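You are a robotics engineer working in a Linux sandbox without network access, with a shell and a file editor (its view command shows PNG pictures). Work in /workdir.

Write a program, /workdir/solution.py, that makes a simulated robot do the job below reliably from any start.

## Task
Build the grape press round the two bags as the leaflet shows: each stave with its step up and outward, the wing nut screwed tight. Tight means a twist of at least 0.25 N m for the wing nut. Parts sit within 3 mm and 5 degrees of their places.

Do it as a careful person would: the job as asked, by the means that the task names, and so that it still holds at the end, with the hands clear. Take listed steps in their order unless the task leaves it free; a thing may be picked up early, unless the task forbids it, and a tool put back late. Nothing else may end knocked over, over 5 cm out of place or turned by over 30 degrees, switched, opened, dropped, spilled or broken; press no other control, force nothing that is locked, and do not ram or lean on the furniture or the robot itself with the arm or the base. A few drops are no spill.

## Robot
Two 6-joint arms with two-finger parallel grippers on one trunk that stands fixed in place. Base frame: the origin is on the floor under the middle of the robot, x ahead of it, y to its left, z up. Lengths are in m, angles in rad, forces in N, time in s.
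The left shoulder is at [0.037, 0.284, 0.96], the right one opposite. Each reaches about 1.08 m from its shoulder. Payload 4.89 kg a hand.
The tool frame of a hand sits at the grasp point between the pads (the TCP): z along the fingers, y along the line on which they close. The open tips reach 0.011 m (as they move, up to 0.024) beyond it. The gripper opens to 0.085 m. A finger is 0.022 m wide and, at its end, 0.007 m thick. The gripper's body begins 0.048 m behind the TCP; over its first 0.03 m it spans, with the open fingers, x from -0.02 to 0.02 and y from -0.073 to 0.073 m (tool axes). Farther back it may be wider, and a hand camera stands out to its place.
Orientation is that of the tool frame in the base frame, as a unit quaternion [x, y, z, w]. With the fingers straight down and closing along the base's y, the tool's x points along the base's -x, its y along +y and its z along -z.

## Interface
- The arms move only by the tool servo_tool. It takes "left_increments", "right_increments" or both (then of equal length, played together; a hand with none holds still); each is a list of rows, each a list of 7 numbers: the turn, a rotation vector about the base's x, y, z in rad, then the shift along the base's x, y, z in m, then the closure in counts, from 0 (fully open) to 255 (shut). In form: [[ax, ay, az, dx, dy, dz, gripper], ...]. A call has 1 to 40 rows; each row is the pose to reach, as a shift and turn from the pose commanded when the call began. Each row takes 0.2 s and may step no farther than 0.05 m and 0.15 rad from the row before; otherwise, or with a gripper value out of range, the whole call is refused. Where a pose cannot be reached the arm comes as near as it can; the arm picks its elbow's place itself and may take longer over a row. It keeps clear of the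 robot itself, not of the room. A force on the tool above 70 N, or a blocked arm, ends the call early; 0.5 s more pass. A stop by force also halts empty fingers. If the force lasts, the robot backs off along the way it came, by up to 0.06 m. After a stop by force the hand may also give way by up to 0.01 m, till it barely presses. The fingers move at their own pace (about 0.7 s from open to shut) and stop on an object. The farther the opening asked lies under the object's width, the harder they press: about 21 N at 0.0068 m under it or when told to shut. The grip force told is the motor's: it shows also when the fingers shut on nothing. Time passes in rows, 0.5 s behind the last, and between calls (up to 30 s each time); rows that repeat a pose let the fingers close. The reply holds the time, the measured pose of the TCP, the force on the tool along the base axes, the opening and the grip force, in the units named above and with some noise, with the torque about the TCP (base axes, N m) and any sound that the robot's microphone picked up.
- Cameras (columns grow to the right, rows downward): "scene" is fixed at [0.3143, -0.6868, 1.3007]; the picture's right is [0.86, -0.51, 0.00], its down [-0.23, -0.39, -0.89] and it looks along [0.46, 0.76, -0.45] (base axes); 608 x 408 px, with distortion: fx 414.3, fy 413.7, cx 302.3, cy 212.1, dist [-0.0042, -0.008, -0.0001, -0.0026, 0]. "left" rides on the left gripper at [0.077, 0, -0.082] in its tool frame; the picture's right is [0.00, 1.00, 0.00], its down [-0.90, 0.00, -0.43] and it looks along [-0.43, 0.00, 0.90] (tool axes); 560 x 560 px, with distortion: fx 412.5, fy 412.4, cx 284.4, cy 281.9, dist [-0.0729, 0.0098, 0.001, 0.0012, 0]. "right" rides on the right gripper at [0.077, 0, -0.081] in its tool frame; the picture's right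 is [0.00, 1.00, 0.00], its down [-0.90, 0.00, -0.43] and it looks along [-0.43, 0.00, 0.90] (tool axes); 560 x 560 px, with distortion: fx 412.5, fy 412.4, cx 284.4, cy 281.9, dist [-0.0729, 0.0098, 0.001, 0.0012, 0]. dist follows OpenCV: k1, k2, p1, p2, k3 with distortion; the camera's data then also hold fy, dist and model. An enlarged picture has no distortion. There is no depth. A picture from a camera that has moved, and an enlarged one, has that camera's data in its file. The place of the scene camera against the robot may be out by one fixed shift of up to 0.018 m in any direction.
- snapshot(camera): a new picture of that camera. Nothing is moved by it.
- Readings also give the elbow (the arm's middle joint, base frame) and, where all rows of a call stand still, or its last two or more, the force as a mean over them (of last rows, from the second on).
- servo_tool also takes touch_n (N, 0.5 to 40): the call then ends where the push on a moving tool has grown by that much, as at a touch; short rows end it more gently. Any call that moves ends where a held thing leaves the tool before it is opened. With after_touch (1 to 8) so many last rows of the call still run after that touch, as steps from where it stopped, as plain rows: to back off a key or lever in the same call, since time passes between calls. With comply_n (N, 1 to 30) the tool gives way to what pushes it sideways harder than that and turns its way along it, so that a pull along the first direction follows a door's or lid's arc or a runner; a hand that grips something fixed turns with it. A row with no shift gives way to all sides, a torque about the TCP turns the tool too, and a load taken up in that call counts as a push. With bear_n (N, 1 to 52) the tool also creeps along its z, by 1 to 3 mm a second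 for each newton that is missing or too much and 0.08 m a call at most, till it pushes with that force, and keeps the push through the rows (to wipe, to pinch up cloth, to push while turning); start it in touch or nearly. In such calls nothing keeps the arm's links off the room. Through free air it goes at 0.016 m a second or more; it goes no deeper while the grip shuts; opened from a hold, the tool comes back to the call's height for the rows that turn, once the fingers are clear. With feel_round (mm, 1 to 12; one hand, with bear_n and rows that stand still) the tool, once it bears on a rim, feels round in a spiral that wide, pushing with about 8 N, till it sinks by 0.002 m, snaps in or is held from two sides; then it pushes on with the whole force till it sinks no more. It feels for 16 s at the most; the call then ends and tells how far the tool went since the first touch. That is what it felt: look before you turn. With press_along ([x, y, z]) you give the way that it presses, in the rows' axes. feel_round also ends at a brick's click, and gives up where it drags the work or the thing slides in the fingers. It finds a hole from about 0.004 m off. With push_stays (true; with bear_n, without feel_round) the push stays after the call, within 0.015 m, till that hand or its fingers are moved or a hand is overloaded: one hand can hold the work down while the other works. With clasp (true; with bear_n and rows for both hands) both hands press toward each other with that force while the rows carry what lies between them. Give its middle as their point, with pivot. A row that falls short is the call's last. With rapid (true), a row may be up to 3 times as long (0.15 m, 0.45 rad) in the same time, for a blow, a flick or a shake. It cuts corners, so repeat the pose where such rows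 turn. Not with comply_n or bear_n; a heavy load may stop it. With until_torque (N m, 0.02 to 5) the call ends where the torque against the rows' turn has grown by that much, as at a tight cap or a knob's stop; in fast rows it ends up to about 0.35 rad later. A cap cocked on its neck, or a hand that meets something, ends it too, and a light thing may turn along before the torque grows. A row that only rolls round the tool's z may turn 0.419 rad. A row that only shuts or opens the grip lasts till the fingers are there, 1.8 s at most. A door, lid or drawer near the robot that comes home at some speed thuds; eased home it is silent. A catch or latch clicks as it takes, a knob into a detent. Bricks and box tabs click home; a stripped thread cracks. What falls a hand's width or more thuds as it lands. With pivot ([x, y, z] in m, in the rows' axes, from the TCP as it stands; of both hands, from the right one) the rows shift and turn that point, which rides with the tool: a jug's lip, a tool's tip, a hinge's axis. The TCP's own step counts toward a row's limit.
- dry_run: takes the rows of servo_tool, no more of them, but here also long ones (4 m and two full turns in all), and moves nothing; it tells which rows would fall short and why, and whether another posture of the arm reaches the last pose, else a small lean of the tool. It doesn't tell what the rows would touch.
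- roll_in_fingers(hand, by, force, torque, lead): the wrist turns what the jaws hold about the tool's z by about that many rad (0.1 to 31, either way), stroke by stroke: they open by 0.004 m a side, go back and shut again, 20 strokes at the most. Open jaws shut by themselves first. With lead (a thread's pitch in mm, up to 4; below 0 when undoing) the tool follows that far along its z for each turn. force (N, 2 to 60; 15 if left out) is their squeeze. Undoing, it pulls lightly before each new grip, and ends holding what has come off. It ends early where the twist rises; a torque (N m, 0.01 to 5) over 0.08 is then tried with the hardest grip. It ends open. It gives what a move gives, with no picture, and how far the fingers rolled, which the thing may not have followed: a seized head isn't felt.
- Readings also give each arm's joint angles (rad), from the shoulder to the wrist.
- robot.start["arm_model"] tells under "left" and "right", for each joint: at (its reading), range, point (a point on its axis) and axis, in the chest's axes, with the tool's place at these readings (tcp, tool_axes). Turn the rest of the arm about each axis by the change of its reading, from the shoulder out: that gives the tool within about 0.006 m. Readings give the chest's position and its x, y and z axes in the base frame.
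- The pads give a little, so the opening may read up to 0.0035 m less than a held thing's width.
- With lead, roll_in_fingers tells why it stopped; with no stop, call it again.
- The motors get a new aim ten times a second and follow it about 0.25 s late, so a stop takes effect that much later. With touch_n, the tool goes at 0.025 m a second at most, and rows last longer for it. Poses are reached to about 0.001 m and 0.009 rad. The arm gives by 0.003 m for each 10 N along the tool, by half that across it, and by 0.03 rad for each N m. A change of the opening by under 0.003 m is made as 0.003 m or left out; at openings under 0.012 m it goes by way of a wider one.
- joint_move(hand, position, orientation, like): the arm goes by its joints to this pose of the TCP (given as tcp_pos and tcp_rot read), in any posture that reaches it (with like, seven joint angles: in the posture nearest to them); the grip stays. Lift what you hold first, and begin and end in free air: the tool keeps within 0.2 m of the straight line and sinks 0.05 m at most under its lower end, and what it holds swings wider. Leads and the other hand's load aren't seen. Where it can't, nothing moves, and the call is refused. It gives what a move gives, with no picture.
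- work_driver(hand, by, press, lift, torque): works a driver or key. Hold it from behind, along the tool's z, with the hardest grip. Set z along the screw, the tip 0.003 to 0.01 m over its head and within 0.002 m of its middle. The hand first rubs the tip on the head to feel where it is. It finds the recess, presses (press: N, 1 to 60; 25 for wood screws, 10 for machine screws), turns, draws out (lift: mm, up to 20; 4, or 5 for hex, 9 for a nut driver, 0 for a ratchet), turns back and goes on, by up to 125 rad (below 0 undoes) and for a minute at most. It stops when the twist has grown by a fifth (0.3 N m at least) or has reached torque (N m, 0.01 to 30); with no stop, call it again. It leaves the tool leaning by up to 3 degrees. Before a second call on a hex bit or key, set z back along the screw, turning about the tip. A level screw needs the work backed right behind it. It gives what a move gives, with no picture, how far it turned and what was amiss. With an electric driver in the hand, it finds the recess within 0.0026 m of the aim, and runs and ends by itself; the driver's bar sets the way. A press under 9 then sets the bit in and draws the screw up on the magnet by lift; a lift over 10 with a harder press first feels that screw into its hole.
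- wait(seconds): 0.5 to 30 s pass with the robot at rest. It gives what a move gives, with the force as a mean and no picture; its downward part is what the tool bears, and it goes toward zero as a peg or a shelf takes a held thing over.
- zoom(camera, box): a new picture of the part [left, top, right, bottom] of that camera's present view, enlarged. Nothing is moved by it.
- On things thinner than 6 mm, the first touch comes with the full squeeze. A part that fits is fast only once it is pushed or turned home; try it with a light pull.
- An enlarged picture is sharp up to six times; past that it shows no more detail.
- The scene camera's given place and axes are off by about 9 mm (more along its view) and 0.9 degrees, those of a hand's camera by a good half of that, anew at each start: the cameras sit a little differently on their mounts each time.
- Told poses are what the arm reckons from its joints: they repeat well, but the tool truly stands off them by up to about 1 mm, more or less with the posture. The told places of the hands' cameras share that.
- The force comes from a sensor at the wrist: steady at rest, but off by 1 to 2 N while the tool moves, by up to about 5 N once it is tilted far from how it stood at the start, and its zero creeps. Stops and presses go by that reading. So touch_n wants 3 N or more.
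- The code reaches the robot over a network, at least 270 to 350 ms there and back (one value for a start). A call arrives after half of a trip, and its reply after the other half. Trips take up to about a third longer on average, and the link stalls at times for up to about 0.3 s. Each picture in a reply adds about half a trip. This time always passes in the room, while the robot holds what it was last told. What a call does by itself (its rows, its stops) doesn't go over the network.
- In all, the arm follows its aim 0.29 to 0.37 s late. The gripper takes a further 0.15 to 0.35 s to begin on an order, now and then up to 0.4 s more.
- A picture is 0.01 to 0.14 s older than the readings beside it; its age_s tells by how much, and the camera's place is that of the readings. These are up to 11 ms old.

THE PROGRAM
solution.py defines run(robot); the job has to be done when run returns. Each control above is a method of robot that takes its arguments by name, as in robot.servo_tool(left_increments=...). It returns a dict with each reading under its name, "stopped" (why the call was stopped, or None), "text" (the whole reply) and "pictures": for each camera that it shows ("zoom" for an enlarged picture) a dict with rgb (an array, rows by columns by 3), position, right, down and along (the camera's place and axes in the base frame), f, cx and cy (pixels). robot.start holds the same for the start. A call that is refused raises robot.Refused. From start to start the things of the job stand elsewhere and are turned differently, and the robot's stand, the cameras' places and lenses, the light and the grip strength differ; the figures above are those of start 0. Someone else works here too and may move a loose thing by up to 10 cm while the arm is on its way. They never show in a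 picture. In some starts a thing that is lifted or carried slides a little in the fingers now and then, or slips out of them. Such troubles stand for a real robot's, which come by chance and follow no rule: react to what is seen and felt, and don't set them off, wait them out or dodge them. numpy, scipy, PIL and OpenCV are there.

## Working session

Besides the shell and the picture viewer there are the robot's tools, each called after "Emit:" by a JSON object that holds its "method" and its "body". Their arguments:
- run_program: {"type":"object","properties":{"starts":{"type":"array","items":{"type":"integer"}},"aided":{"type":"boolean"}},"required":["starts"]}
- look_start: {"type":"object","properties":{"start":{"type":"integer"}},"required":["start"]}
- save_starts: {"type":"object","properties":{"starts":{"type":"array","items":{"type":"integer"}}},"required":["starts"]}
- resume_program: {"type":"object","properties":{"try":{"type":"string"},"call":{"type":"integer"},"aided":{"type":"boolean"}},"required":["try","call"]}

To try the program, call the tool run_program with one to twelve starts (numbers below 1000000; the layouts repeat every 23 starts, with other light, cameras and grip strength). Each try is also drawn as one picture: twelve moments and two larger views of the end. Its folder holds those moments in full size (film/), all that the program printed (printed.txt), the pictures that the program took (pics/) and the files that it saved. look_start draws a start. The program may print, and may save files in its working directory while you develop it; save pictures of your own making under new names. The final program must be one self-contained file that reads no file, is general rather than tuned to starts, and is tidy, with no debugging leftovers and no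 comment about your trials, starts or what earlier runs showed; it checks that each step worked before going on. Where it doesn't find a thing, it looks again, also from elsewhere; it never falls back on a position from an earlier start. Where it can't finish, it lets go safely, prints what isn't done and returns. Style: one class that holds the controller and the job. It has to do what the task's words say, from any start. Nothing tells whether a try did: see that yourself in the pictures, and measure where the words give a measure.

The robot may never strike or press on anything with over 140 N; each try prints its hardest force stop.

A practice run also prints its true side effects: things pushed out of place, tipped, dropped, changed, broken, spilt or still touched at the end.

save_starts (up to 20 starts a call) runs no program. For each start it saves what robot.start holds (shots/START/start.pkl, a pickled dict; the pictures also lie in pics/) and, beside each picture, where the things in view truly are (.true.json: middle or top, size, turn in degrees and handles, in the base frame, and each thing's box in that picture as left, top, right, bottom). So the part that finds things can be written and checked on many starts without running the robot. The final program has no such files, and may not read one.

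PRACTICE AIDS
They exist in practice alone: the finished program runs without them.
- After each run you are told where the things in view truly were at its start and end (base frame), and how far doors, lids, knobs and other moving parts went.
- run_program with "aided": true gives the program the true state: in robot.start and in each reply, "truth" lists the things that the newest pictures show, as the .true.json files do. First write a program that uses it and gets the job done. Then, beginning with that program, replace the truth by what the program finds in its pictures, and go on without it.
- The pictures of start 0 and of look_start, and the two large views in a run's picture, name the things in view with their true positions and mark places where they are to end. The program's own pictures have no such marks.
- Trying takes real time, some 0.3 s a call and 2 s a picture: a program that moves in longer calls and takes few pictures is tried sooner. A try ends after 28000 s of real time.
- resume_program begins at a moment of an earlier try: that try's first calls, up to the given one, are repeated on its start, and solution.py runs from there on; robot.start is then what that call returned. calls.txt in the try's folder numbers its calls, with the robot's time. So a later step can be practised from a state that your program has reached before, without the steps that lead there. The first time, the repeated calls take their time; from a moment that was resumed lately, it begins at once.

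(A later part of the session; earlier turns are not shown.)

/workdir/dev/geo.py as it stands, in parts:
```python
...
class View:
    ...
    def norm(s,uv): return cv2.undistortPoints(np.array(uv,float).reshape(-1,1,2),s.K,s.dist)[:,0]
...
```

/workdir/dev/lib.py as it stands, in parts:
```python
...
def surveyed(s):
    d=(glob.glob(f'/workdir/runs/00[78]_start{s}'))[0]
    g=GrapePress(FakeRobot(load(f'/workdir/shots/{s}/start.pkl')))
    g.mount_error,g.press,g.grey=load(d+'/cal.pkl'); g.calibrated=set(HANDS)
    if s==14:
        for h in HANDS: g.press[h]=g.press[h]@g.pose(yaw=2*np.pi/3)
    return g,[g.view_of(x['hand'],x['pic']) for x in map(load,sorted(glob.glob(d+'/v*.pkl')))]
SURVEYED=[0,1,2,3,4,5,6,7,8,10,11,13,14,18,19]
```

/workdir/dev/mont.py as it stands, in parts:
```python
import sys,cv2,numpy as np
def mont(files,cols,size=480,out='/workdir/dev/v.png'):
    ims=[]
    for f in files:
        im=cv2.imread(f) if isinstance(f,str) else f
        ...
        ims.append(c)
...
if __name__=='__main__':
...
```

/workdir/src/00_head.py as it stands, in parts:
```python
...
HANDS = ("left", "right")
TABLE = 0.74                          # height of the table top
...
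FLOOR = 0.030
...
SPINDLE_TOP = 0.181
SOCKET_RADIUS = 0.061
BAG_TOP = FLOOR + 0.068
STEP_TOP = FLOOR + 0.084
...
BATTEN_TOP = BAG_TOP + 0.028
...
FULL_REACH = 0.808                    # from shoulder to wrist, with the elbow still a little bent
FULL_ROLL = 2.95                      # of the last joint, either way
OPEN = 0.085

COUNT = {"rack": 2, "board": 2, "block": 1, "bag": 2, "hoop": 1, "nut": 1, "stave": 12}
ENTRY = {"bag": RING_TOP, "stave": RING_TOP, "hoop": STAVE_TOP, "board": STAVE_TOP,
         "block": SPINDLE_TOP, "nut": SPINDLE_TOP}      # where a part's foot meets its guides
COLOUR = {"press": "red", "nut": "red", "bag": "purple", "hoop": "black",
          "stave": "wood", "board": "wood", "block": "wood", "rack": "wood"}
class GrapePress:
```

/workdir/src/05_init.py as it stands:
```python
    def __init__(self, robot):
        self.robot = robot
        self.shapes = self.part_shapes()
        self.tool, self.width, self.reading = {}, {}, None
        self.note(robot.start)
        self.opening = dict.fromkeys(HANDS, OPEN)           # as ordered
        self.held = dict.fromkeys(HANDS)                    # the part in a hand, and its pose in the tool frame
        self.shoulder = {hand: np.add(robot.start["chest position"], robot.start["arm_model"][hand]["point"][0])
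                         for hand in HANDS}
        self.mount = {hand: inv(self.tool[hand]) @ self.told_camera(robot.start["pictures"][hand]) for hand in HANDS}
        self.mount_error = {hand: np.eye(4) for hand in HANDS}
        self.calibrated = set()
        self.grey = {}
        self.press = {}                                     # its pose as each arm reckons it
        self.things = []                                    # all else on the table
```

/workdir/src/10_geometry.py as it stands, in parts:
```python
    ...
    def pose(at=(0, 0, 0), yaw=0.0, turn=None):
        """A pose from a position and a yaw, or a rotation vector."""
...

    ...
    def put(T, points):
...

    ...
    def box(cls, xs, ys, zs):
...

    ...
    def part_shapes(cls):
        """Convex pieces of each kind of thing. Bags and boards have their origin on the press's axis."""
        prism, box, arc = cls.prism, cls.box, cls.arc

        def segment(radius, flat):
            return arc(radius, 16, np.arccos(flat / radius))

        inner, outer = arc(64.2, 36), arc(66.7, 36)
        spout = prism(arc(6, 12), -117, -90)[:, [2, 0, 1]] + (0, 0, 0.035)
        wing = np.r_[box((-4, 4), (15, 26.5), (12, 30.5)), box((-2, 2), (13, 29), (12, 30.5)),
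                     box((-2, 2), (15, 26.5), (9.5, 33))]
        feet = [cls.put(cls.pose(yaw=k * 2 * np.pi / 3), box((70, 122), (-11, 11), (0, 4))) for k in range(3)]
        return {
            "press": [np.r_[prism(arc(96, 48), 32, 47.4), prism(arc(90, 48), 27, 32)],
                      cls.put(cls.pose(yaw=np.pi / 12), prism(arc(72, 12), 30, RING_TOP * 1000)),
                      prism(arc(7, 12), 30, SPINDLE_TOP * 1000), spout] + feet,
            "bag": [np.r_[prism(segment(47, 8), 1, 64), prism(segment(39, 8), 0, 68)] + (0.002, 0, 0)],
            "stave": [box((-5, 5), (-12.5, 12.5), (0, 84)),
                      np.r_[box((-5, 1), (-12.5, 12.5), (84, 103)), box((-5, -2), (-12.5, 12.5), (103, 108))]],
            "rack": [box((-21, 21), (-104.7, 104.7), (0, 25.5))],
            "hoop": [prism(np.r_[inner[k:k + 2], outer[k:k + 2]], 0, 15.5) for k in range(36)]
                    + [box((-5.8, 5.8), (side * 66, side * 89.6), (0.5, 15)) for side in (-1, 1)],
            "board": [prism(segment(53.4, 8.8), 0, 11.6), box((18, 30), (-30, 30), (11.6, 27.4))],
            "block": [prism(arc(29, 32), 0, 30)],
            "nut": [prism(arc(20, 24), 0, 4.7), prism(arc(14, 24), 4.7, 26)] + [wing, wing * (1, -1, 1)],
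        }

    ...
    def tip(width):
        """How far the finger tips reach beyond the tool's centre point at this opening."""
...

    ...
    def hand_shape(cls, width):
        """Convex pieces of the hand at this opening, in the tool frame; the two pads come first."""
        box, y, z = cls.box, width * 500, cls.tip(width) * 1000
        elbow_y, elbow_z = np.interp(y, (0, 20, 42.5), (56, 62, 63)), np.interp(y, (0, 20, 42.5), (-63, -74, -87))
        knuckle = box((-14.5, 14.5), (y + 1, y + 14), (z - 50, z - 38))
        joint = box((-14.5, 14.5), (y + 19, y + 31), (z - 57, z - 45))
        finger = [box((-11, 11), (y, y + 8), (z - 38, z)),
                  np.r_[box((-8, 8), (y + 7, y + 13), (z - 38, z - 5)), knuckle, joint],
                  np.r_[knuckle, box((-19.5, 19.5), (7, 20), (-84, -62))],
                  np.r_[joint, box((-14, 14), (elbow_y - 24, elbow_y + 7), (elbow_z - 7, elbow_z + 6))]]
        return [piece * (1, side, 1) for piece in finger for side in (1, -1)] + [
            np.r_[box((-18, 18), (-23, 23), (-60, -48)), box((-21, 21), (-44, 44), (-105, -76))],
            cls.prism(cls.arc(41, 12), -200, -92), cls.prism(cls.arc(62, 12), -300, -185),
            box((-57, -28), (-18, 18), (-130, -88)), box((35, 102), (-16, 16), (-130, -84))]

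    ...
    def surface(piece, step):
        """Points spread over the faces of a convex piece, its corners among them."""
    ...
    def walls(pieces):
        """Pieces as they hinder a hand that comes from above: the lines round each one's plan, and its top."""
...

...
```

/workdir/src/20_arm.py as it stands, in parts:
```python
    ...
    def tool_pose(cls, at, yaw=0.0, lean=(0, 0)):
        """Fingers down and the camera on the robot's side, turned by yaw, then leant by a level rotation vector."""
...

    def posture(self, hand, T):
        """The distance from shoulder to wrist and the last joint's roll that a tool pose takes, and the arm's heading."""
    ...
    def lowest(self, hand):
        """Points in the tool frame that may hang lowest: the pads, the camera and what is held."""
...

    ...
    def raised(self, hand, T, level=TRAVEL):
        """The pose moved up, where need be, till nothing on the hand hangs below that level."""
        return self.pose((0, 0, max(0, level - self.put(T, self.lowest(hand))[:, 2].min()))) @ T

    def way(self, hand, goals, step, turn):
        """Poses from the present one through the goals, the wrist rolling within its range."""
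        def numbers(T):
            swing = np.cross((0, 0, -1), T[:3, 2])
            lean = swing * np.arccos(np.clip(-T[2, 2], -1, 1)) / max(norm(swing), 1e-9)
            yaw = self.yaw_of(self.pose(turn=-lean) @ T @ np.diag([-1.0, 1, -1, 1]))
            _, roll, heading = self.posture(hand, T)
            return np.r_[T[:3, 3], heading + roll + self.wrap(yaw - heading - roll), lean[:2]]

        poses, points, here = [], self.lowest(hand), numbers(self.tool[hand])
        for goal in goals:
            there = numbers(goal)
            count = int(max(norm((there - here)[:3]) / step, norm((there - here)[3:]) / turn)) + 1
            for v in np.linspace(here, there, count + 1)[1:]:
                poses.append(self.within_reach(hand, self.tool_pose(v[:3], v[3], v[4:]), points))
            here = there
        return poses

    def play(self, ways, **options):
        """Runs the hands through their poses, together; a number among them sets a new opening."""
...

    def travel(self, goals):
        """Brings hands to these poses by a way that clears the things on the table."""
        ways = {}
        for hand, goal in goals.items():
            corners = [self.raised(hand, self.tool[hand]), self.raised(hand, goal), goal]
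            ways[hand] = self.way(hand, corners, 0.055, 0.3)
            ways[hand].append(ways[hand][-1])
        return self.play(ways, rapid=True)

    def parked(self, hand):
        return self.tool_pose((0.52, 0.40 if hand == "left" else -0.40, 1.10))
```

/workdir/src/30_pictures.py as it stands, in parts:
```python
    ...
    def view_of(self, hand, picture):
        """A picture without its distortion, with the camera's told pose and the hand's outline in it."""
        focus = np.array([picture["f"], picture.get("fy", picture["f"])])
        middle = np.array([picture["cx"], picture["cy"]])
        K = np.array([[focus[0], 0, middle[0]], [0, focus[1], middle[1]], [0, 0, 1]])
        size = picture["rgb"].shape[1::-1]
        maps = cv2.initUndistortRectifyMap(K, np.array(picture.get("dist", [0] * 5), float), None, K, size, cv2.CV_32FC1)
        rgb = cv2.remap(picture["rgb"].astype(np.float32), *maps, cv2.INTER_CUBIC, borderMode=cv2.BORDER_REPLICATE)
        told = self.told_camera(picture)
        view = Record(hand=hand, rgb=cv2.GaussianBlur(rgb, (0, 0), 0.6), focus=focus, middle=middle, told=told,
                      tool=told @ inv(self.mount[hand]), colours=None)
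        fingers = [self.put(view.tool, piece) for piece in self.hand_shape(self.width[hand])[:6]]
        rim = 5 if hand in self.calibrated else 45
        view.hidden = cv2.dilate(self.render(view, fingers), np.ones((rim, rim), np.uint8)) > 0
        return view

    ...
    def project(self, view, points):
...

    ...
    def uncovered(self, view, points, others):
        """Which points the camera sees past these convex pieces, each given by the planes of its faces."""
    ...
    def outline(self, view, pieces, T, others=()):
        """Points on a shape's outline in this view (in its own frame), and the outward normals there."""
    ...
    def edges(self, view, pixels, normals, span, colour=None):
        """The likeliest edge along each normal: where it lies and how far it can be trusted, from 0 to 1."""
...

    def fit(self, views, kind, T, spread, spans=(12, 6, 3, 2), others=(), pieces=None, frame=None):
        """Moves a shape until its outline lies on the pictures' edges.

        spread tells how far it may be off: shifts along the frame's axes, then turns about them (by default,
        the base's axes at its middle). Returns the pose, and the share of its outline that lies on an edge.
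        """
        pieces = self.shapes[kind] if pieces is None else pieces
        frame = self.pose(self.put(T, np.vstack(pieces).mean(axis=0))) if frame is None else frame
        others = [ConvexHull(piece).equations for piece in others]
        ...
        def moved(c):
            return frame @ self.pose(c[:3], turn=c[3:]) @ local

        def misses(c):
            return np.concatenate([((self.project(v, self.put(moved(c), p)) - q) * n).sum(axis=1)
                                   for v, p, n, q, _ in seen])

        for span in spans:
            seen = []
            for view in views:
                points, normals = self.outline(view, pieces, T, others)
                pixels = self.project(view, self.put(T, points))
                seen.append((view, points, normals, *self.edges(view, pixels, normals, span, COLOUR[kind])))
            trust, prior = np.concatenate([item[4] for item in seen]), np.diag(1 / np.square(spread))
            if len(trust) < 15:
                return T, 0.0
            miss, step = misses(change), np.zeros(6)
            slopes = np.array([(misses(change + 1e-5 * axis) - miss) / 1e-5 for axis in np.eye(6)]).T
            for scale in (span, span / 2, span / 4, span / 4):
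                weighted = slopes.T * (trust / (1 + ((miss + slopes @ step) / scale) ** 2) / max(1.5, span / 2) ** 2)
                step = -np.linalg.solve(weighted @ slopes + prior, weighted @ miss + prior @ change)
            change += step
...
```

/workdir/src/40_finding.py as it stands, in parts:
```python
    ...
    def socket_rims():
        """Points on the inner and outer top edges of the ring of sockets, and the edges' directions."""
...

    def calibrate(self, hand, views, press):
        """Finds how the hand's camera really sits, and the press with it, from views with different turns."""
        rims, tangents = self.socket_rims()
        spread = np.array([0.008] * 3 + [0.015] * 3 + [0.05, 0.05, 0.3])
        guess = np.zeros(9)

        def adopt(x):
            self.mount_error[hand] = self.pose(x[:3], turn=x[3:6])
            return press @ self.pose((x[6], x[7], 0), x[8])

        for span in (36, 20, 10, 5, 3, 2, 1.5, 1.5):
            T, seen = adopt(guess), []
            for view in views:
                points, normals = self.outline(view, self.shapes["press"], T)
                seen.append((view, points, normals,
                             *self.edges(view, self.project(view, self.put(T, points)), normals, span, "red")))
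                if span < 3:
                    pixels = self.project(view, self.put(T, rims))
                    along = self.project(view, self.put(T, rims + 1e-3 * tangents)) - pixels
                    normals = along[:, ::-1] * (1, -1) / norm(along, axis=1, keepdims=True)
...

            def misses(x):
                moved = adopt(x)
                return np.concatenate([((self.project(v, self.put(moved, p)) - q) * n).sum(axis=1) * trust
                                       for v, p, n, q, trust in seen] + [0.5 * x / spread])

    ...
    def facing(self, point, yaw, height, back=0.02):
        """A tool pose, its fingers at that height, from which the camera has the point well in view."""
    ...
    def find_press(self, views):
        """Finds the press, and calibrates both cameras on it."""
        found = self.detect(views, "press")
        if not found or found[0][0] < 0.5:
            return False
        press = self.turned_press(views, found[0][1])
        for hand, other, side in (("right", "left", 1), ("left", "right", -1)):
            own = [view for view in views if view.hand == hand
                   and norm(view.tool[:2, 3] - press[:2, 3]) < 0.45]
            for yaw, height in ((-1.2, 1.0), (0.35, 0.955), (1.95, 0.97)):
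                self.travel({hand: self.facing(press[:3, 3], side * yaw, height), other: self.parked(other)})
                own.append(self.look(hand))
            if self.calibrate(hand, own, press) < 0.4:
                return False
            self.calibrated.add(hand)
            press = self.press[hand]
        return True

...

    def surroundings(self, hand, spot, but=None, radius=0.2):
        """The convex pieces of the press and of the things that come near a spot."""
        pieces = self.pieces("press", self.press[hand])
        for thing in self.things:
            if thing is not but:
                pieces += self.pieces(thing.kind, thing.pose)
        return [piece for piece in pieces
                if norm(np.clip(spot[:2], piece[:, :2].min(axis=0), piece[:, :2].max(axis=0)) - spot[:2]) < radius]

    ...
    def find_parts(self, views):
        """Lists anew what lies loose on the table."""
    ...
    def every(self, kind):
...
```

```bash
cd /workdir; python3 - <<'EOF'
s=open('src/10_geometry.py').read()
s=s.replace("+ (0.002, 0, 0)]","+ (0.0026, 0, 0)]")
open('src/10_geometry.py','w').write(s)

s=open('src/05_init.py').read()
s=s.replace('''        self.grey = {}
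''','''        self.grey = {}
        self.clouds = {}
''')
open('src/05_init.py','w').write(s)

s=open('src/20_arm.py').read()
a=s.index('    def travel(')
s=s[:a]+'''    def travel(self, goals):
        """Brings hands to these poses by a way that clears the things on the table."""
        ways = {hand: [] for hand in goals}
        for hand, goal in goals.items():
            corners = [self.tool[hand], self.raised(hand, self.tool[hand]), self.raised(hand, goal), goal]
            for start, end in zip(corners, corners[1:]):
                if not np.allclose(start, end, atol=1e-3):
                    leg = self.way(hand, [end], 0.055, 0.3, start)
                    ways[hand] += leg + leg[-1:]
        return self.play(ways, rapid=True)

    def parked(self, hand):
        return self.tool_pose((0.52, 0.40 if hand == "left" else -0.40, 1.10))

    def go(self, hand, goal):
        """Brings one hand to a pose while the other gets out of its way."""
        other = HANDS[hand == "left"]
        away = norm(self.tool[other][:3, 3] - self.parked(other)[:3, 3]) < 0.02
        return self.travel({hand: goal} if away else {hand: goal, other: self.parked(other)})

    def above(self, T, height):
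        return self.pose((0, 0, height)) @ T

'''
s=s.replace("def way(self, hand, goals, step, turn):","def way(self, hand, goals, step, turn=0.1, start=None):")
s=s.replace("self.lowest(hand), numbers(self.tool[hand])","self.lowest(hand), numbers(self.tool[hand] if start is None else start)")
s=s.replace("return self.pose((0, 0, max(0, level - self.put(T, self.lowest(hand))[:, 2].min()))) @ T","return self.above(T, max(0, level - self.put(T, self.lowest(hand))[:, 2].min()))")
open('src/20_arm.py','w').write(s)

s=open('src/30_pictures.py').read()
s=s.replace('''    def fit(self''','''    def observe(self, view, kind, pieces, T, span, others=()):
        """Points on a shape's edges, their normals in the view, where the picture has them, and how surely."""
        points, normals = self.outline(view, pieces, T, others)
        seen = [(points, normals, *self.edges(view, self.project(view, self.put(T, points)), normals, span, COLOUR[kind]))]
        if kind == "press" and span < 3:
            rims, tangents = self.socket_rims()
            clear = self.uncovered(view, self.put(T, rims), others)
            pixels = self.project(view, self.put(T, rims[clear]))
            along = self.project(view, self.put(T, (rims + 1e-3 * tangents)[clear])) - pixels
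            normals = along[:, ::-1] * (1, -1) / norm(along, axis=1, keepdims=True)
            seen.append((rims[clear], normals, *self.edges(view, pixels, normals, span)))
        return (view, *map(np.concatenate, zip(*seen)))

    def fit(self''')
s=s.replace('''            seen = []
            for view in views:
                points, normals = self.outline(view, pieces, T, others)
                pixels = self.project(view, self.put(T, points))
                seen.append((view, points, normals, *self.edges(view, pixels, normals, span, COLOUR[kind])))
''','''            seen = [self.observe(view, kind, pieces, T, span, others) for view in views]
''')
open('src/30_pictures.py','w').write(s)

s=open('src/40_finding.py').read()
a=s.index('            T, seen = adopt(guess), []'); b=s.index('            def misses(x):')
s=s[:a]+'''            T = adopt(guess)
            seen = [self.observe(view, "press", self.shapes["press"], T, span) for view in views]

'''+s[b:]
s=s.replace('''        rims, tangents = self.socket_rims()
        spread =''','''        spread =''')
s=s.replace('''        for hand, other, side in (("right", "left", 1), ("left", "right", -1)):''','''        for hand, side in (("right", 1), ("left", -1)):''')
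s=s.replace('''self.travel({hand: self.facing(press[:3, 3], side * yaw, height), other: self.parked(other)})''','''self.go(hand, self.facing(press[:3, 3], side * yaw, height))''')
s=s.replace('''    def surroundings(self, hand, spot, but=None, radius=0.2):
        """The convex pieces of the press and of the things that come near a spot."""
        pieces = self.pieces("press", self.press[hand])
''','''    def surroundings(self, hand, spot, but=None, radius=0.15):
        """The convex pieces of the press and of the things that come near a spot."""
        pieces = [] if but == "press" else self.pieces("press", self.press[hand])
''')
open('src/40_finding.py','w').write(s)
EOF
cat > src/50_planning.py <<'EOF'
    # ------------------------------------------------------------------ planning grips

    @staticmethod
    def bites(kind):
        """Where the pads may take a part.

        Each is a point between the pads, the angle from the part's x axis along which they close, the width
        there and how far below the point the tips go (all in mm and degrees), and a cost.
        """
        if kind == "bag":
            widths = {y: np.sqrt(50 ** 2 - max(abs(y) - 11, 0) ** 2) - 9 for y in (0, -20, 20, -22, 22, -25, 25)}
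            return [((9 + width / 2, y, 56), 0, width, 12, abs(y) / 6) for y, width in widths.items()]
        if kind == "stave":
            return [((-2, 0, 94), 0, 6, 8.5, 0), ((0, 0, 92), 90, 25, 9, 4)]
        if kind == "hoop":
            return [((0, y, 9), 0, 11.6, 7.5, abs(y) / 4 - 20) for y in (-80, 80, -83, 83)] + [
                ((65.5 * np.cos(a), 65.5 * np.sin(a), 9), np.degrees(a), 4, 7.5, 3)
                for a in np.radians((0, 30, 55, 125, 150, 180, 210, 235, 305, 330))]
        if kind == "board":
            return [((x, 0, 21), 90, 60, 7.5, abs(x - 24) / 5) for x in (24, 21, 18)] + [
                ((24, y, 21), 0, 12, 7.5, abs(y) / 12) for y in (0, -20, 20, -23, 23)]
        if kind == "block":
            return [((0, 0, 20), angle, 58, 11, 0) for angle in range(0, 180, 30)]
        return [((0, 0, 17), 0, 28, 10, 0), ((0, 0, 22), 90, 58, 10, 2)]

    def holds(self, part):
        """Ways to take a part as it lies, as tool poses in the part's frame.

        The tool may lean about the line on which it closes. A slant of that line itself, which lengthens
        the reach, is only for the approach: the closing pads bring the part in line with them.
        """
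        holds = []
        for point, angle, width, depth, cost in self.bites(part.kind):
            bite = part.pose @ self.pose(np.divide(point, 1000), np.radians(angle))
            width, depth = width / 1000, min(depth / 1000, bite[2, 3] - TABLE - 0.0015)
            if abs(bite[2, 0]) > 0.3:
                continue
            for side in (1, -1):
                frame, level = bite.copy(), np.cross(side * bite[:3, 0], (0, 0, -1))
                level /= norm(level)
                frame[:3, :3] = np.c_[level, side * bite[:3, 0], np.cross(level, side * bite[:3, 0])]
                for slant in (0,) if part.kind == "stave" else (0, -0.13, 0.13, -0.24, 0.24):
                    short = 0 if part.kind == "bag" else (width / 2 + 0.016) * abs(slant)
                    if 2 * depth - short - width / 2 * abs(slant) < 0.006:
                        continue
                    for lean in LEANS:
                        beyond = (depth - short - 0.011 * abs(np.sin(lean))) / np.cos(lean)
                        turned = self.pose(turn=(0, lean, 0))
                        reach = self.pose((0, 0, beyond - self.tip(width)))
                        holds.append(Record(bite=inv(part.pose) @ frame, width=width, cost=cost + (slant / 0.1) ** 2,
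                                            approach=inv(part.pose) @ frame @ self.pose(turn=(slant, 0, 0)) @ turned @ reach,
                                            grip=inv(part.pose) @ frame @ turned @ reach))
        return holds

    def strain(self, hand, T):
        """A cost for tool poses that lean or come near the arm's limits; infinite beyond them."""
        stretch, roll, _ = self.posture(hand, self.above(T, 0.04))
        lean = np.arccos(np.clip(-T[..., 2, 2], -1, 1))
        cost = (lean / 0.4) ** 2 + (roll / 2.6) ** 4 + np.exp((stretch - FULL_REACH) / 0.015) + stretch
        return np.where((stretch < FULL_REACH) & (abs(roll) < FULL_ROLL) & (lean < 0.95), cost, np.inf)

    def options(self, part, places, holds):
        """Grips that are in reach both where the part lies and at one of these places; the cheapest first."""
        approaches = part.pose @ np.array([hold.approach for hold in holds])
        grips, costs = np.array([hold.grip for hold in holds]), np.array([hold.cost for hold in holds])
        options = []
        for hand in HANDS:
            taking = costs + self.strain(hand, approaches)
            for place in places:
                total = taking + self.strain(hand, self.press[hand] @ place @ grips)
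                options += [(total[k], hand, k, place) for k in np.flatnonzero(np.isfinite(total))]
        return sorted(options, key=lambda option: option[0])

    def cramp(self, T, opening, walls):
        """A cost for how close the hand comes to things at this pose; infinite if too close."""
        key = round(opening, 3)
        if key not in self.clouds:
            self.clouds[key] = np.vstack([self.surface(piece, 0.003 if piece[:, 2].max() > -0.08 else 0.01)
                                          for piece in self.hand_shape(key)])
        points = self.put(T, self.clouds[key])
        room = self.room(points, walls) if points[:, 2].min() > TABLE + 0.0008 else 0
        return np.inf if room < 0.0012 else (max(0.006 - room, 0) / 0.003) ** 2

    def plan(self, part, places, holds=None):
        """The best way for one hand to bring a part to one of these places, or None."""
        holds = self.holds(part) if holds is None else holds
        best, takings, tested = Record(cost=np.inf), {}, 0
        options = self.options(part, places, holds) if holds else []
        near_part = self.walls(self.surroundings("left", part.pose[:3, 3], radius=0.22))
        near_place = self.walls(self.surroundings("left", (self.press["left"] @ places[0])[:3, 3], part, 0.22))
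        for cost, hand, k, place in options:
            if cost >= best.cost or tested > 900:
                break
            hold, tested = holds[k], tested + 1
            if k not in takings:
                takings[k] = min((self.cramp(part.pose @ hold.approach, hold.width + gap, near_part) + extra, hold.width + gap)
                                 for gap, extra in ((0.02, 0), (0.012, 0.5)))
            cost += takings[k][0]
            if cost < best.cost:
                cost += self.cramp(self.press[hand] @ place @ hold.grip, hold.width + RELEASE, near_place)
            if cost < best.cost:
                best = Record(cost=cost, part=part, hand=hand, hold=hold, opening=takings[k][1], place=place)
        return best if best.cost < np.inf else None

EOF
python3 - <<'EOF'
s=open('/workdir/src/00_head.py').read()
s=s.replace('''OPEN = 0.085
''','''OPEN = 0.085
RELEASE = 0.008                       # how much wider than a part the fingers open to let it go
LEANS = np.radians([0] + [side * lean for lean in (5, 10, 14, 18, 23, 28, 34, 40, 46) for side in (1, -1)])
''')
open('/workdir/src/00_head.py','w').write(s)
EOF
cd dev; cat > pl.py <<'EOF'
from lib import *
import time
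P=GrapePress.pose
def show(g,tag,p,t0):
    if p is None: print('   ',tag,'NONE %.1fs'%(time.time()-t0)); return
    G=p.part.pose@p.hold.approach; A=g.press[p.hand]@p.place@p.hold.grip
    print('   ',tag,p.hand,'cost %.1f'%p.cost,'bite',np.round(p.hold.bite[:3,3]*1000),'w%.0f/%.0f'%(p.hold.width*1000,p.opening*1000),'lean %.0f/%.0f'%(np.degrees(np.arccos(min(1,-G[2,2]))),np.degrees(np.arccos(min(1,-A[2,2])))),'slant %.0f'%np.degrees(np.arcsin(G[2,1])),'maxx %.3f'%g.put(G,np.vstack(g.hand_shape(p.opening)))[:,0].max(),'%.1fs'%(time.time()-t0))
for s in [int(a) for a in sys.argv[1:]] or SURVEYED:
    g,vs=surveyed(s); g.find_parts(vs[2:]); print(s,g.press['left'][:2,3])
    def step(kind,places,quiet=False):
        t0=time.time(); c=[(g.plan(t,places),t) for t in g.every(kind) if not t.placed]
        p,t=min(c,key=lambda x:x[0].cost if x[0] else 1e9)
        if not quiet or p is None or p.cost>6: show(g,kind+str(np.round(t.pose[:2,3],2)),p,t0)
        t.pose=g.press['left']@(p.place if p else places[0]); t.placed=True
    for a in (0,np.pi): step('bag',[P((0,0,FLOOR),a)])
    for k in range(12): step('stave',[P(yaw=(k-3)*np.pi/6)@P((SOCKET_RADIUS,0,FLOOR))],True)
    step('hoop',[P((0,0,STEP_TOP),a) for a in (0,np.pi)])
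    for a in (0,np.pi): step('board',[P((0,0,BAG_TOP),a)])
    step('block',[P((0,0,BATTEN_TOP),a) for a in np.arange(6)*np.pi/3])
    step('nut',[P((0,0,SPINDLE_TOP),a) for a in np.arange(6)*np.pi/3])
EOF
python3 pl.py 0 2 4 8 11
```

```text
0 [0.7904 0.1482]
    bag[0.9  0.02] left cost 8.5 bite [28. 25. 56.] w39/59 lean 12/10 slant 7 maxx 0.987 0.6s
    bag[ 0.91 -0.11] NONE 1.2s
    hoop[0.91 0.52] left cost 2.2 bite [ 0. 80.  9.] w12/32 lean 0/0 slant -0 maxx 0.968 0.3s
    board[ 0.72 -0.33] NONE 3.9s
    board[ 0.65 -0.01] NONE 2.9s
    block[0.68 0.35] left cost 1.2 bite [ 0.  0. 20.] w58/78 lean 0/0 slant -0 maxx 0.741 0.1s
    nut[0.96 0.19] left cost 2.2 bite [ 0.  0. 17.] w28/48 lean 10/10 slant 0 maxx 1.018 0.1s
2 [0.7898 0.0498]
    bag[ 0.85 -0.39] right cost 6.6 bite [ 29. -25.  56.] w39/59 lean 10/10 slant 0 maxx 0.998 0.6s
    bag[0.98 0.02] NONE 0.6s
    hoop[0.93 0.44] left cost 2.1 bite [ 0. 80.  9.] w12/32 lean 0/0 slant 0 maxx 0.939 0.3s
    board[ 0.98 -0.19] NONE 1.4s
    board[ 0.7 -0.3] NONE 1.2s
    block[0.92 0.22] left cost 1.6 bite [ 0.  0. 20.] w58/78 lean 5/5 slant 0 maxx 0.973 0.2s
    nut[0.7 0.3] left cost 1.3 bite [ 0.  0. 17.] w28/48 lean 0/0 slant -0 maxx 0.759 0.1s
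4 [0.7903 0.0996]
    bag[ 0.91 -0.17] right cost 6.3 bite [ 28. -25.  56.] w39/59 lean 10/10 slant 0 maxx 0.914 0.6s
    bag[ 0.85 -0.35] NONE 1.2s
    hoop[1.06 0.4 ] left cost 2.7 bite [ 0. 80.  9.] w12/32 lean 10/10 slant 0 maxx 1.032 0.2s
    board[ 0.67 -0.24] NONE 5.3s
    board[ 0.85 -0.  ] NONE 2.4s
    block[0.66 0.2 ] left cost 1.3 bite [ 0.  0. 20.] w58/78 lean 0/0 slant -0 maxx 0.718 0.2s
    nut[0.68 0.38] left cost 1.3 bite [ 0.  0. 17.] w28/48 lean 0/0 slant 0 maxx 0.744 0.1s
8 [0.7899 0.0498]
    bag[ 1.02 -0.4 ] NONE 0.5s
    bag[ 1.03 -0.06] NONE 0.1s
    hoop[0.94 0.37] left cost 2.3 bite [ 0. 80.  9.] w12/32 lean 0/0 slant 0 maxx 0.999 0.2s
    board[ 0.71 -0.12] NONE 3.5s
    board[ 0.93 -0.26] NONE 0.6s
    block[0.64 0.06] left cost 1.3 bite [ 0.  0. 20.] w58/78 lean 0/0 slant 0 maxx 0.703 0.2s
    nut[0.7  0.24] left cost 1.4 bite [-0.  0. 17.] w28/48 lean 0/0 slant 0 maxx 0.763 0.1s
11 [0.7889 0.0487]
    bag[ 0.88 -0.31] right cost 6.7 bite [ 28. -25.  56.] w39/59 lean 10/10 slant 0 maxx 0.986 0.6s
    bag[ 0.96 -0.08] NONE 0.1s
    hoop[1.03 0.31] left cost 2.3 bite [ 0. 80.  9.] w12/32 lean 5/5 slant -0 maxx 1.007 0.2s
    board[ 0.74 -0.17] NONE 3.3s
    board[ 0.81 -0.39] NONE 1.0s
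    block[0.67 0.37] left cost 1.3 bite [ 0.  0. 20.] w58/78 lean 0/0 slant -0 maxx 0.737 0.1s
    nut[0.73 0.22] left cost 1.5 bite [-0.  0. 17.] w28/48 lean 0/0 slant -0 maxx 0.798 0.1s
```

```bash
cd /workdir/dev; cat > tight.py <<'EOF'
from lib import *
P=GrapePress.pose
g,vs=surveyed(2); pr=g.press['left']=P((0.79,0,TABLE)); g.things=[]
def table(kind,place,names):
    part=Record(kind=kind,pose=pr@place,placed=False)
    walls=[(n,g.walls(w)) for n,w in names]
    rows={}
    for h in g.holds(part):
        if not np.allclose(h.approach,h.grip) or h.bite[:3,1].sum()<0: continue
        T=part.pose@h.grip; lean=np.degrees(np.arctan2(T[0,2]+T[1,2],-T[2,2]))
        if abs(lean)>30: continue
        best=(1,'')
        for i,pc in enumerate(g.hand_shape(h.width+RELEASE)):
            pts=g.put(T,g.surface(pc,0.003 if pc[:,2].max()>-.08 else .01))
            for n,w in walls: best=min(best,(g.room(pts,w),'%s%d'%(n,i//2 if i<8 else i)))
        rows.setdefault(tuple(np.round(h.bite[:3,3]*1000).astype(int).tolist())+(round(h.width*1000),),[]).append((round(lean),best))
    for k,r in rows.items():
        if k[1]>=0: print(kind,k,' '.join('%d:%.1f%s'%(l,b[0]*1000,b[1]) for l,b in sorted(r)))
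bag=g.pieces('bag',pr@P((0,0,FLOOR),np.pi)); pp=g.pieces('press',pr)
table('bag',P((0,0,FLOOR)),[('s',pp[2:3]),('r',pp[:2]),('b',bag)])
st=[p for k in range(12) for p in g.pieces('stave',pr@P(yaw=k*np.pi/6)@P((SOCKET_RADIUS,0,FLOOR)))]
table('board',P((0,0,BAG_TOP)),[('s',pp[2:3]),('t',st),('b',g.pieces('board',pr@P((0,0,BAG_TOP),np.pi)))])
EOF
python3 tight.py; cd ..; rm -f dev/v.png; python3 dev/mont.py 4 480 runs/006_start2/grip{0,1,2,3}z.png
```

```text
bag (29, 0, 56, 41) -28:-6.3s1 -23:-6.3s1 -18:-6.2s1 -14:-6.6s1 -10:-6.2s1 -5:-6.5s1 0:-6.6s1 5:-6.5s0 10:-6.2s1 14:-6.3s1 18:-6.6s0 23:-6.5s0 28:-7.0b1
bag (29, 20, 56, 40) -28:-5.9b1 -23:-5.9b1 -18:-4.8b1 -14:-4.8b1 -10:-4.8b1 -5:-4.8b1 0:-6.6s8 5:-6.5s8 10:-6.4s1 14:-6.5s1 18:-6.6s0 23:-6.6s0 28:-7.0b1
bag (29, 22, 56, 40) -28:-5.9b1 -23:-5.9b1 -18:-4.8b1 -14:-4.8b1 -10:-4.8b1 -5:-4.8b1 0:-5.4s8 5:-6.4s8 10:-6.2s1 14:-6.2s1 18:-6.4s1 23:-6.6s0 28:-7.0b1
bag (28, 25, 56, 39) -28:-4.8b1 -23:-5.5b1 -18:-4.8b1 -14:-4.8b1 -10:-4.8b1 -5:-4.8b1 0:-4.8b1 5:-6.3s8 10:-5.9s8 14:-6.6s2 18:-6.6s2 23:-6.1s2 28:-7.0b1
board (24, 0, 21, 60) -28:-3.0t1 -23:-2.8t1 -18:-2.9t1 -14:-2.9t1 -10:-3.0t1 -5:-2.9t1 0:-2.9t1 5:-6.0s8 10:-6.0s8 14:-6.5s8 18:-6.3s8 23:-6.0s8 28:-6.6s8
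board (21, 0, 21, 60) -28:-3.0t1 -23:-2.9t1 -18:-2.9t1 -14:-3.0t1 -10:-2.9t1 -5:-2.8t1 0:-3.9s8 5:-5.4s8 10:-6.5s8 14:-6.0s8 18:-6.7s8 23:-6.3s8 28:-5.5s8
board (18, 0, 21, 60) -28:-2.9t1 -23:-2.7t1 -18:-2.9t1 -14:-2.9t1 -10:-2.9t1 -5:-2.8t1 0:-6.8s8 5:-5.2s8 10:-5.3s8 14:-5.6s8 18:-5.4s8 23:-6.6s8 28:-2.6s8
board (24, 0, 21, 12) -28:-6.0s1 -23:-6.6s1 -18:-6.6s2 -14:-6.6s2 -10:-6.5s2 -5:-6.4s2 0:-6.2s2 5:-6.4s2 10:-6.5s2 14:-6.6s2 18:-6.6s2 23:-6.6s1 28:-6.4s1
board (24, 20, 21, 12) -28:-2.9t1 -23:-3.0t1 -18:-2.8t1 -14:-2.9t1 -10:-3.0t1 -5:-2.9t1 0:-3.0s2 5:-5.7s2 10:-6.7s1 14:-6.6s2 18:-6.7s2 23:-6.7s2 28:-6.6s2
board (24, 23, 21, 12) -28:-2.7t1 -23:-3.0t1 -18:-2.8t1 -14:-2.8t1 -10:-3.0t1 -5:-3.0t1 0:-2.7t1 5:-4.8s2 10:-6.2s2 14:-6.6s2 18:-6.5s2 23:-6.7s2 28:-6.5s2
```

View /workdir/dev/v.png

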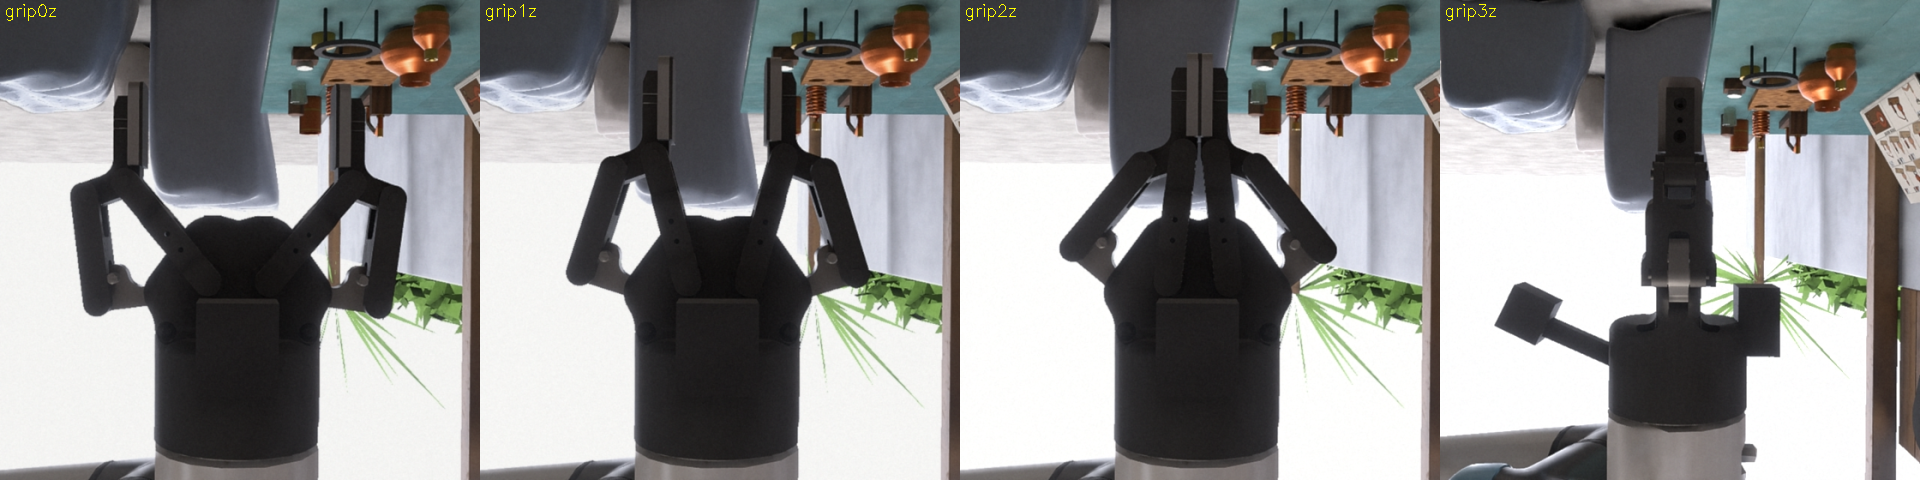

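```bash
cd /workdir; python3 - <<'EOF'
s=open('src/10_geometry.py').read()
s=s.replace('''                  np.r_[box((-8, 8), (y + 7, y + 13), (z - 38, z - 5)), knuckle, joint],
''','''                  box((-7.5, 7.5), (y + 7, y + 13), (z - 38, z - 6)), np.r_[knuckle, joint],
''')
s=s.replace("box((-11, 11), (y, y + 8), (z - 38, z))","box((-11, 11), (y, y + 7.5), (z - 38, z))")
open('src/10_geometry.py','w').write(s)
s=open('src/30_pictures.py').read()
s=s.replace("self.hand_shape(self.width[hand])[:6]","self.hand_shape(self.width[hand])[:8]")
open('src/30_pictures.py','w').write(s)
EOF
cd dev; sed -i 's/i\/\/2 if i<8 else i/i\/\/2 if i<10 else i/' tight.py; python3 tight.py
```

```text
bag (29, 0, 56, 41) -28:-5.7s0 -23:-6.3s2 -18:-6.2s2 -14:-6.3s10 -10:-6.3s0 -5:-6.3s0 0:-6.5s0 5:-6.3s0 10:-6.1s3 14:-6.3s10 18:-6.4s3 23:-6.4s0 28:-6.1s0
bag (29, 20, 56, 40) -28:0.5s0 -23:0.3s0 -18:0.4s0 -14:0.5s0 -10:0.8s0 -5:-0.1s10 0:-6.6s10 5:-6.5s10 10:-6.4s2 14:-6.3s3 18:-6.4s0 23:-6.4s0 28:-6.3s10
bag (29, 22, 56, 40) -28:2.4s0 -23:2.2s0 -18:2.3s0 -14:2.5s0 -10:2.6b1 -5:1.8s10 0:-5.4s10 5:-6.4s10 10:-6.2s2 14:-6.2s2 18:-6.4s3 23:-5.7s0 28:-6.4s0
bag (28, 25, 56, 39) -28:2.6b1 -23:2.6b1 -18:2.6b1 -14:2.6b1 -10:2.6b1 -5:2.6b1 0:-2.6s10 5:-6.3s10 10:-5.9s10 14:-6.6s3 18:-6.6s3 23:-6.1s3 28:-6.3s2
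board (24, 0, 21, 60) -28:-2.8t1 -23:-2.8t1 -18:-2.9t1 -14:-2.8t1 -10:-2.1t1 -5:-1.3t1 0:-1.0s10 5:-6.0s10 10:-6.0s10 14:-6.5s10 18:-6.3s10 23:-6.0s10 28:-6.6s10
board (21, 0, 21, 60) -28:-2.8t1 -23:-3.0t1 -18:-2.0t1 -14:-1.3t1 -10:-0.6t1 -5:0.2t1 0:-3.9s10 5:-5.4s10 10:-6.5s10 14:-6.0s10 18:-6.7s10 23:-6.3s10 28:-5.5s10
board (18, 0, 21, 60) -28:-2.9t1 -23:-1.5t1 -18:-0.5t1 -14:0.2t1 -10:0.9t1 -5:-1.6s10 0:-6.8s10 5:-5.2s10 10:-5.3s10 14:-5.6s10 18:-5.4s10 23:-6.6s10 28:-2.6s10
board (24, 0, 21, 12) -28:-5.7s1 -23:-6.6s2 -18:-6.6s3 -14:-6.6s3 -10:-6.5s3 -5:-6.4s3 0:-6.2s3 5:-6.4s3 10:-6.5s3 14:-6.6s3 18:-6.6s3 23:-6.6s2 28:-5.7s1
board (24, 20, 21, 12) -28:-2.9t1 -23:-2.7t1 -18:-1.7t1 -14:-0.9t1 -10:-0.2t1 -5:0.7t1 0:-3.0s3 5:-5.7s3 10:-6.7s2 14:-6.6s3 18:-6.7s3 23:-6.7s3 28:-6.6s3
board (24, 23, 21, 12) -28:-2.9t1 -23:-3.0t1 -18:-2.8t1 -14:-2.4t1 -10:-1.7t1 -5:-0.8t1 0:-0.1s3 5:-4.8s3 10:-6.2s3 14:-6.6s3 18:-6.5s3 23:-6.7s3 28:-6.5s3
```

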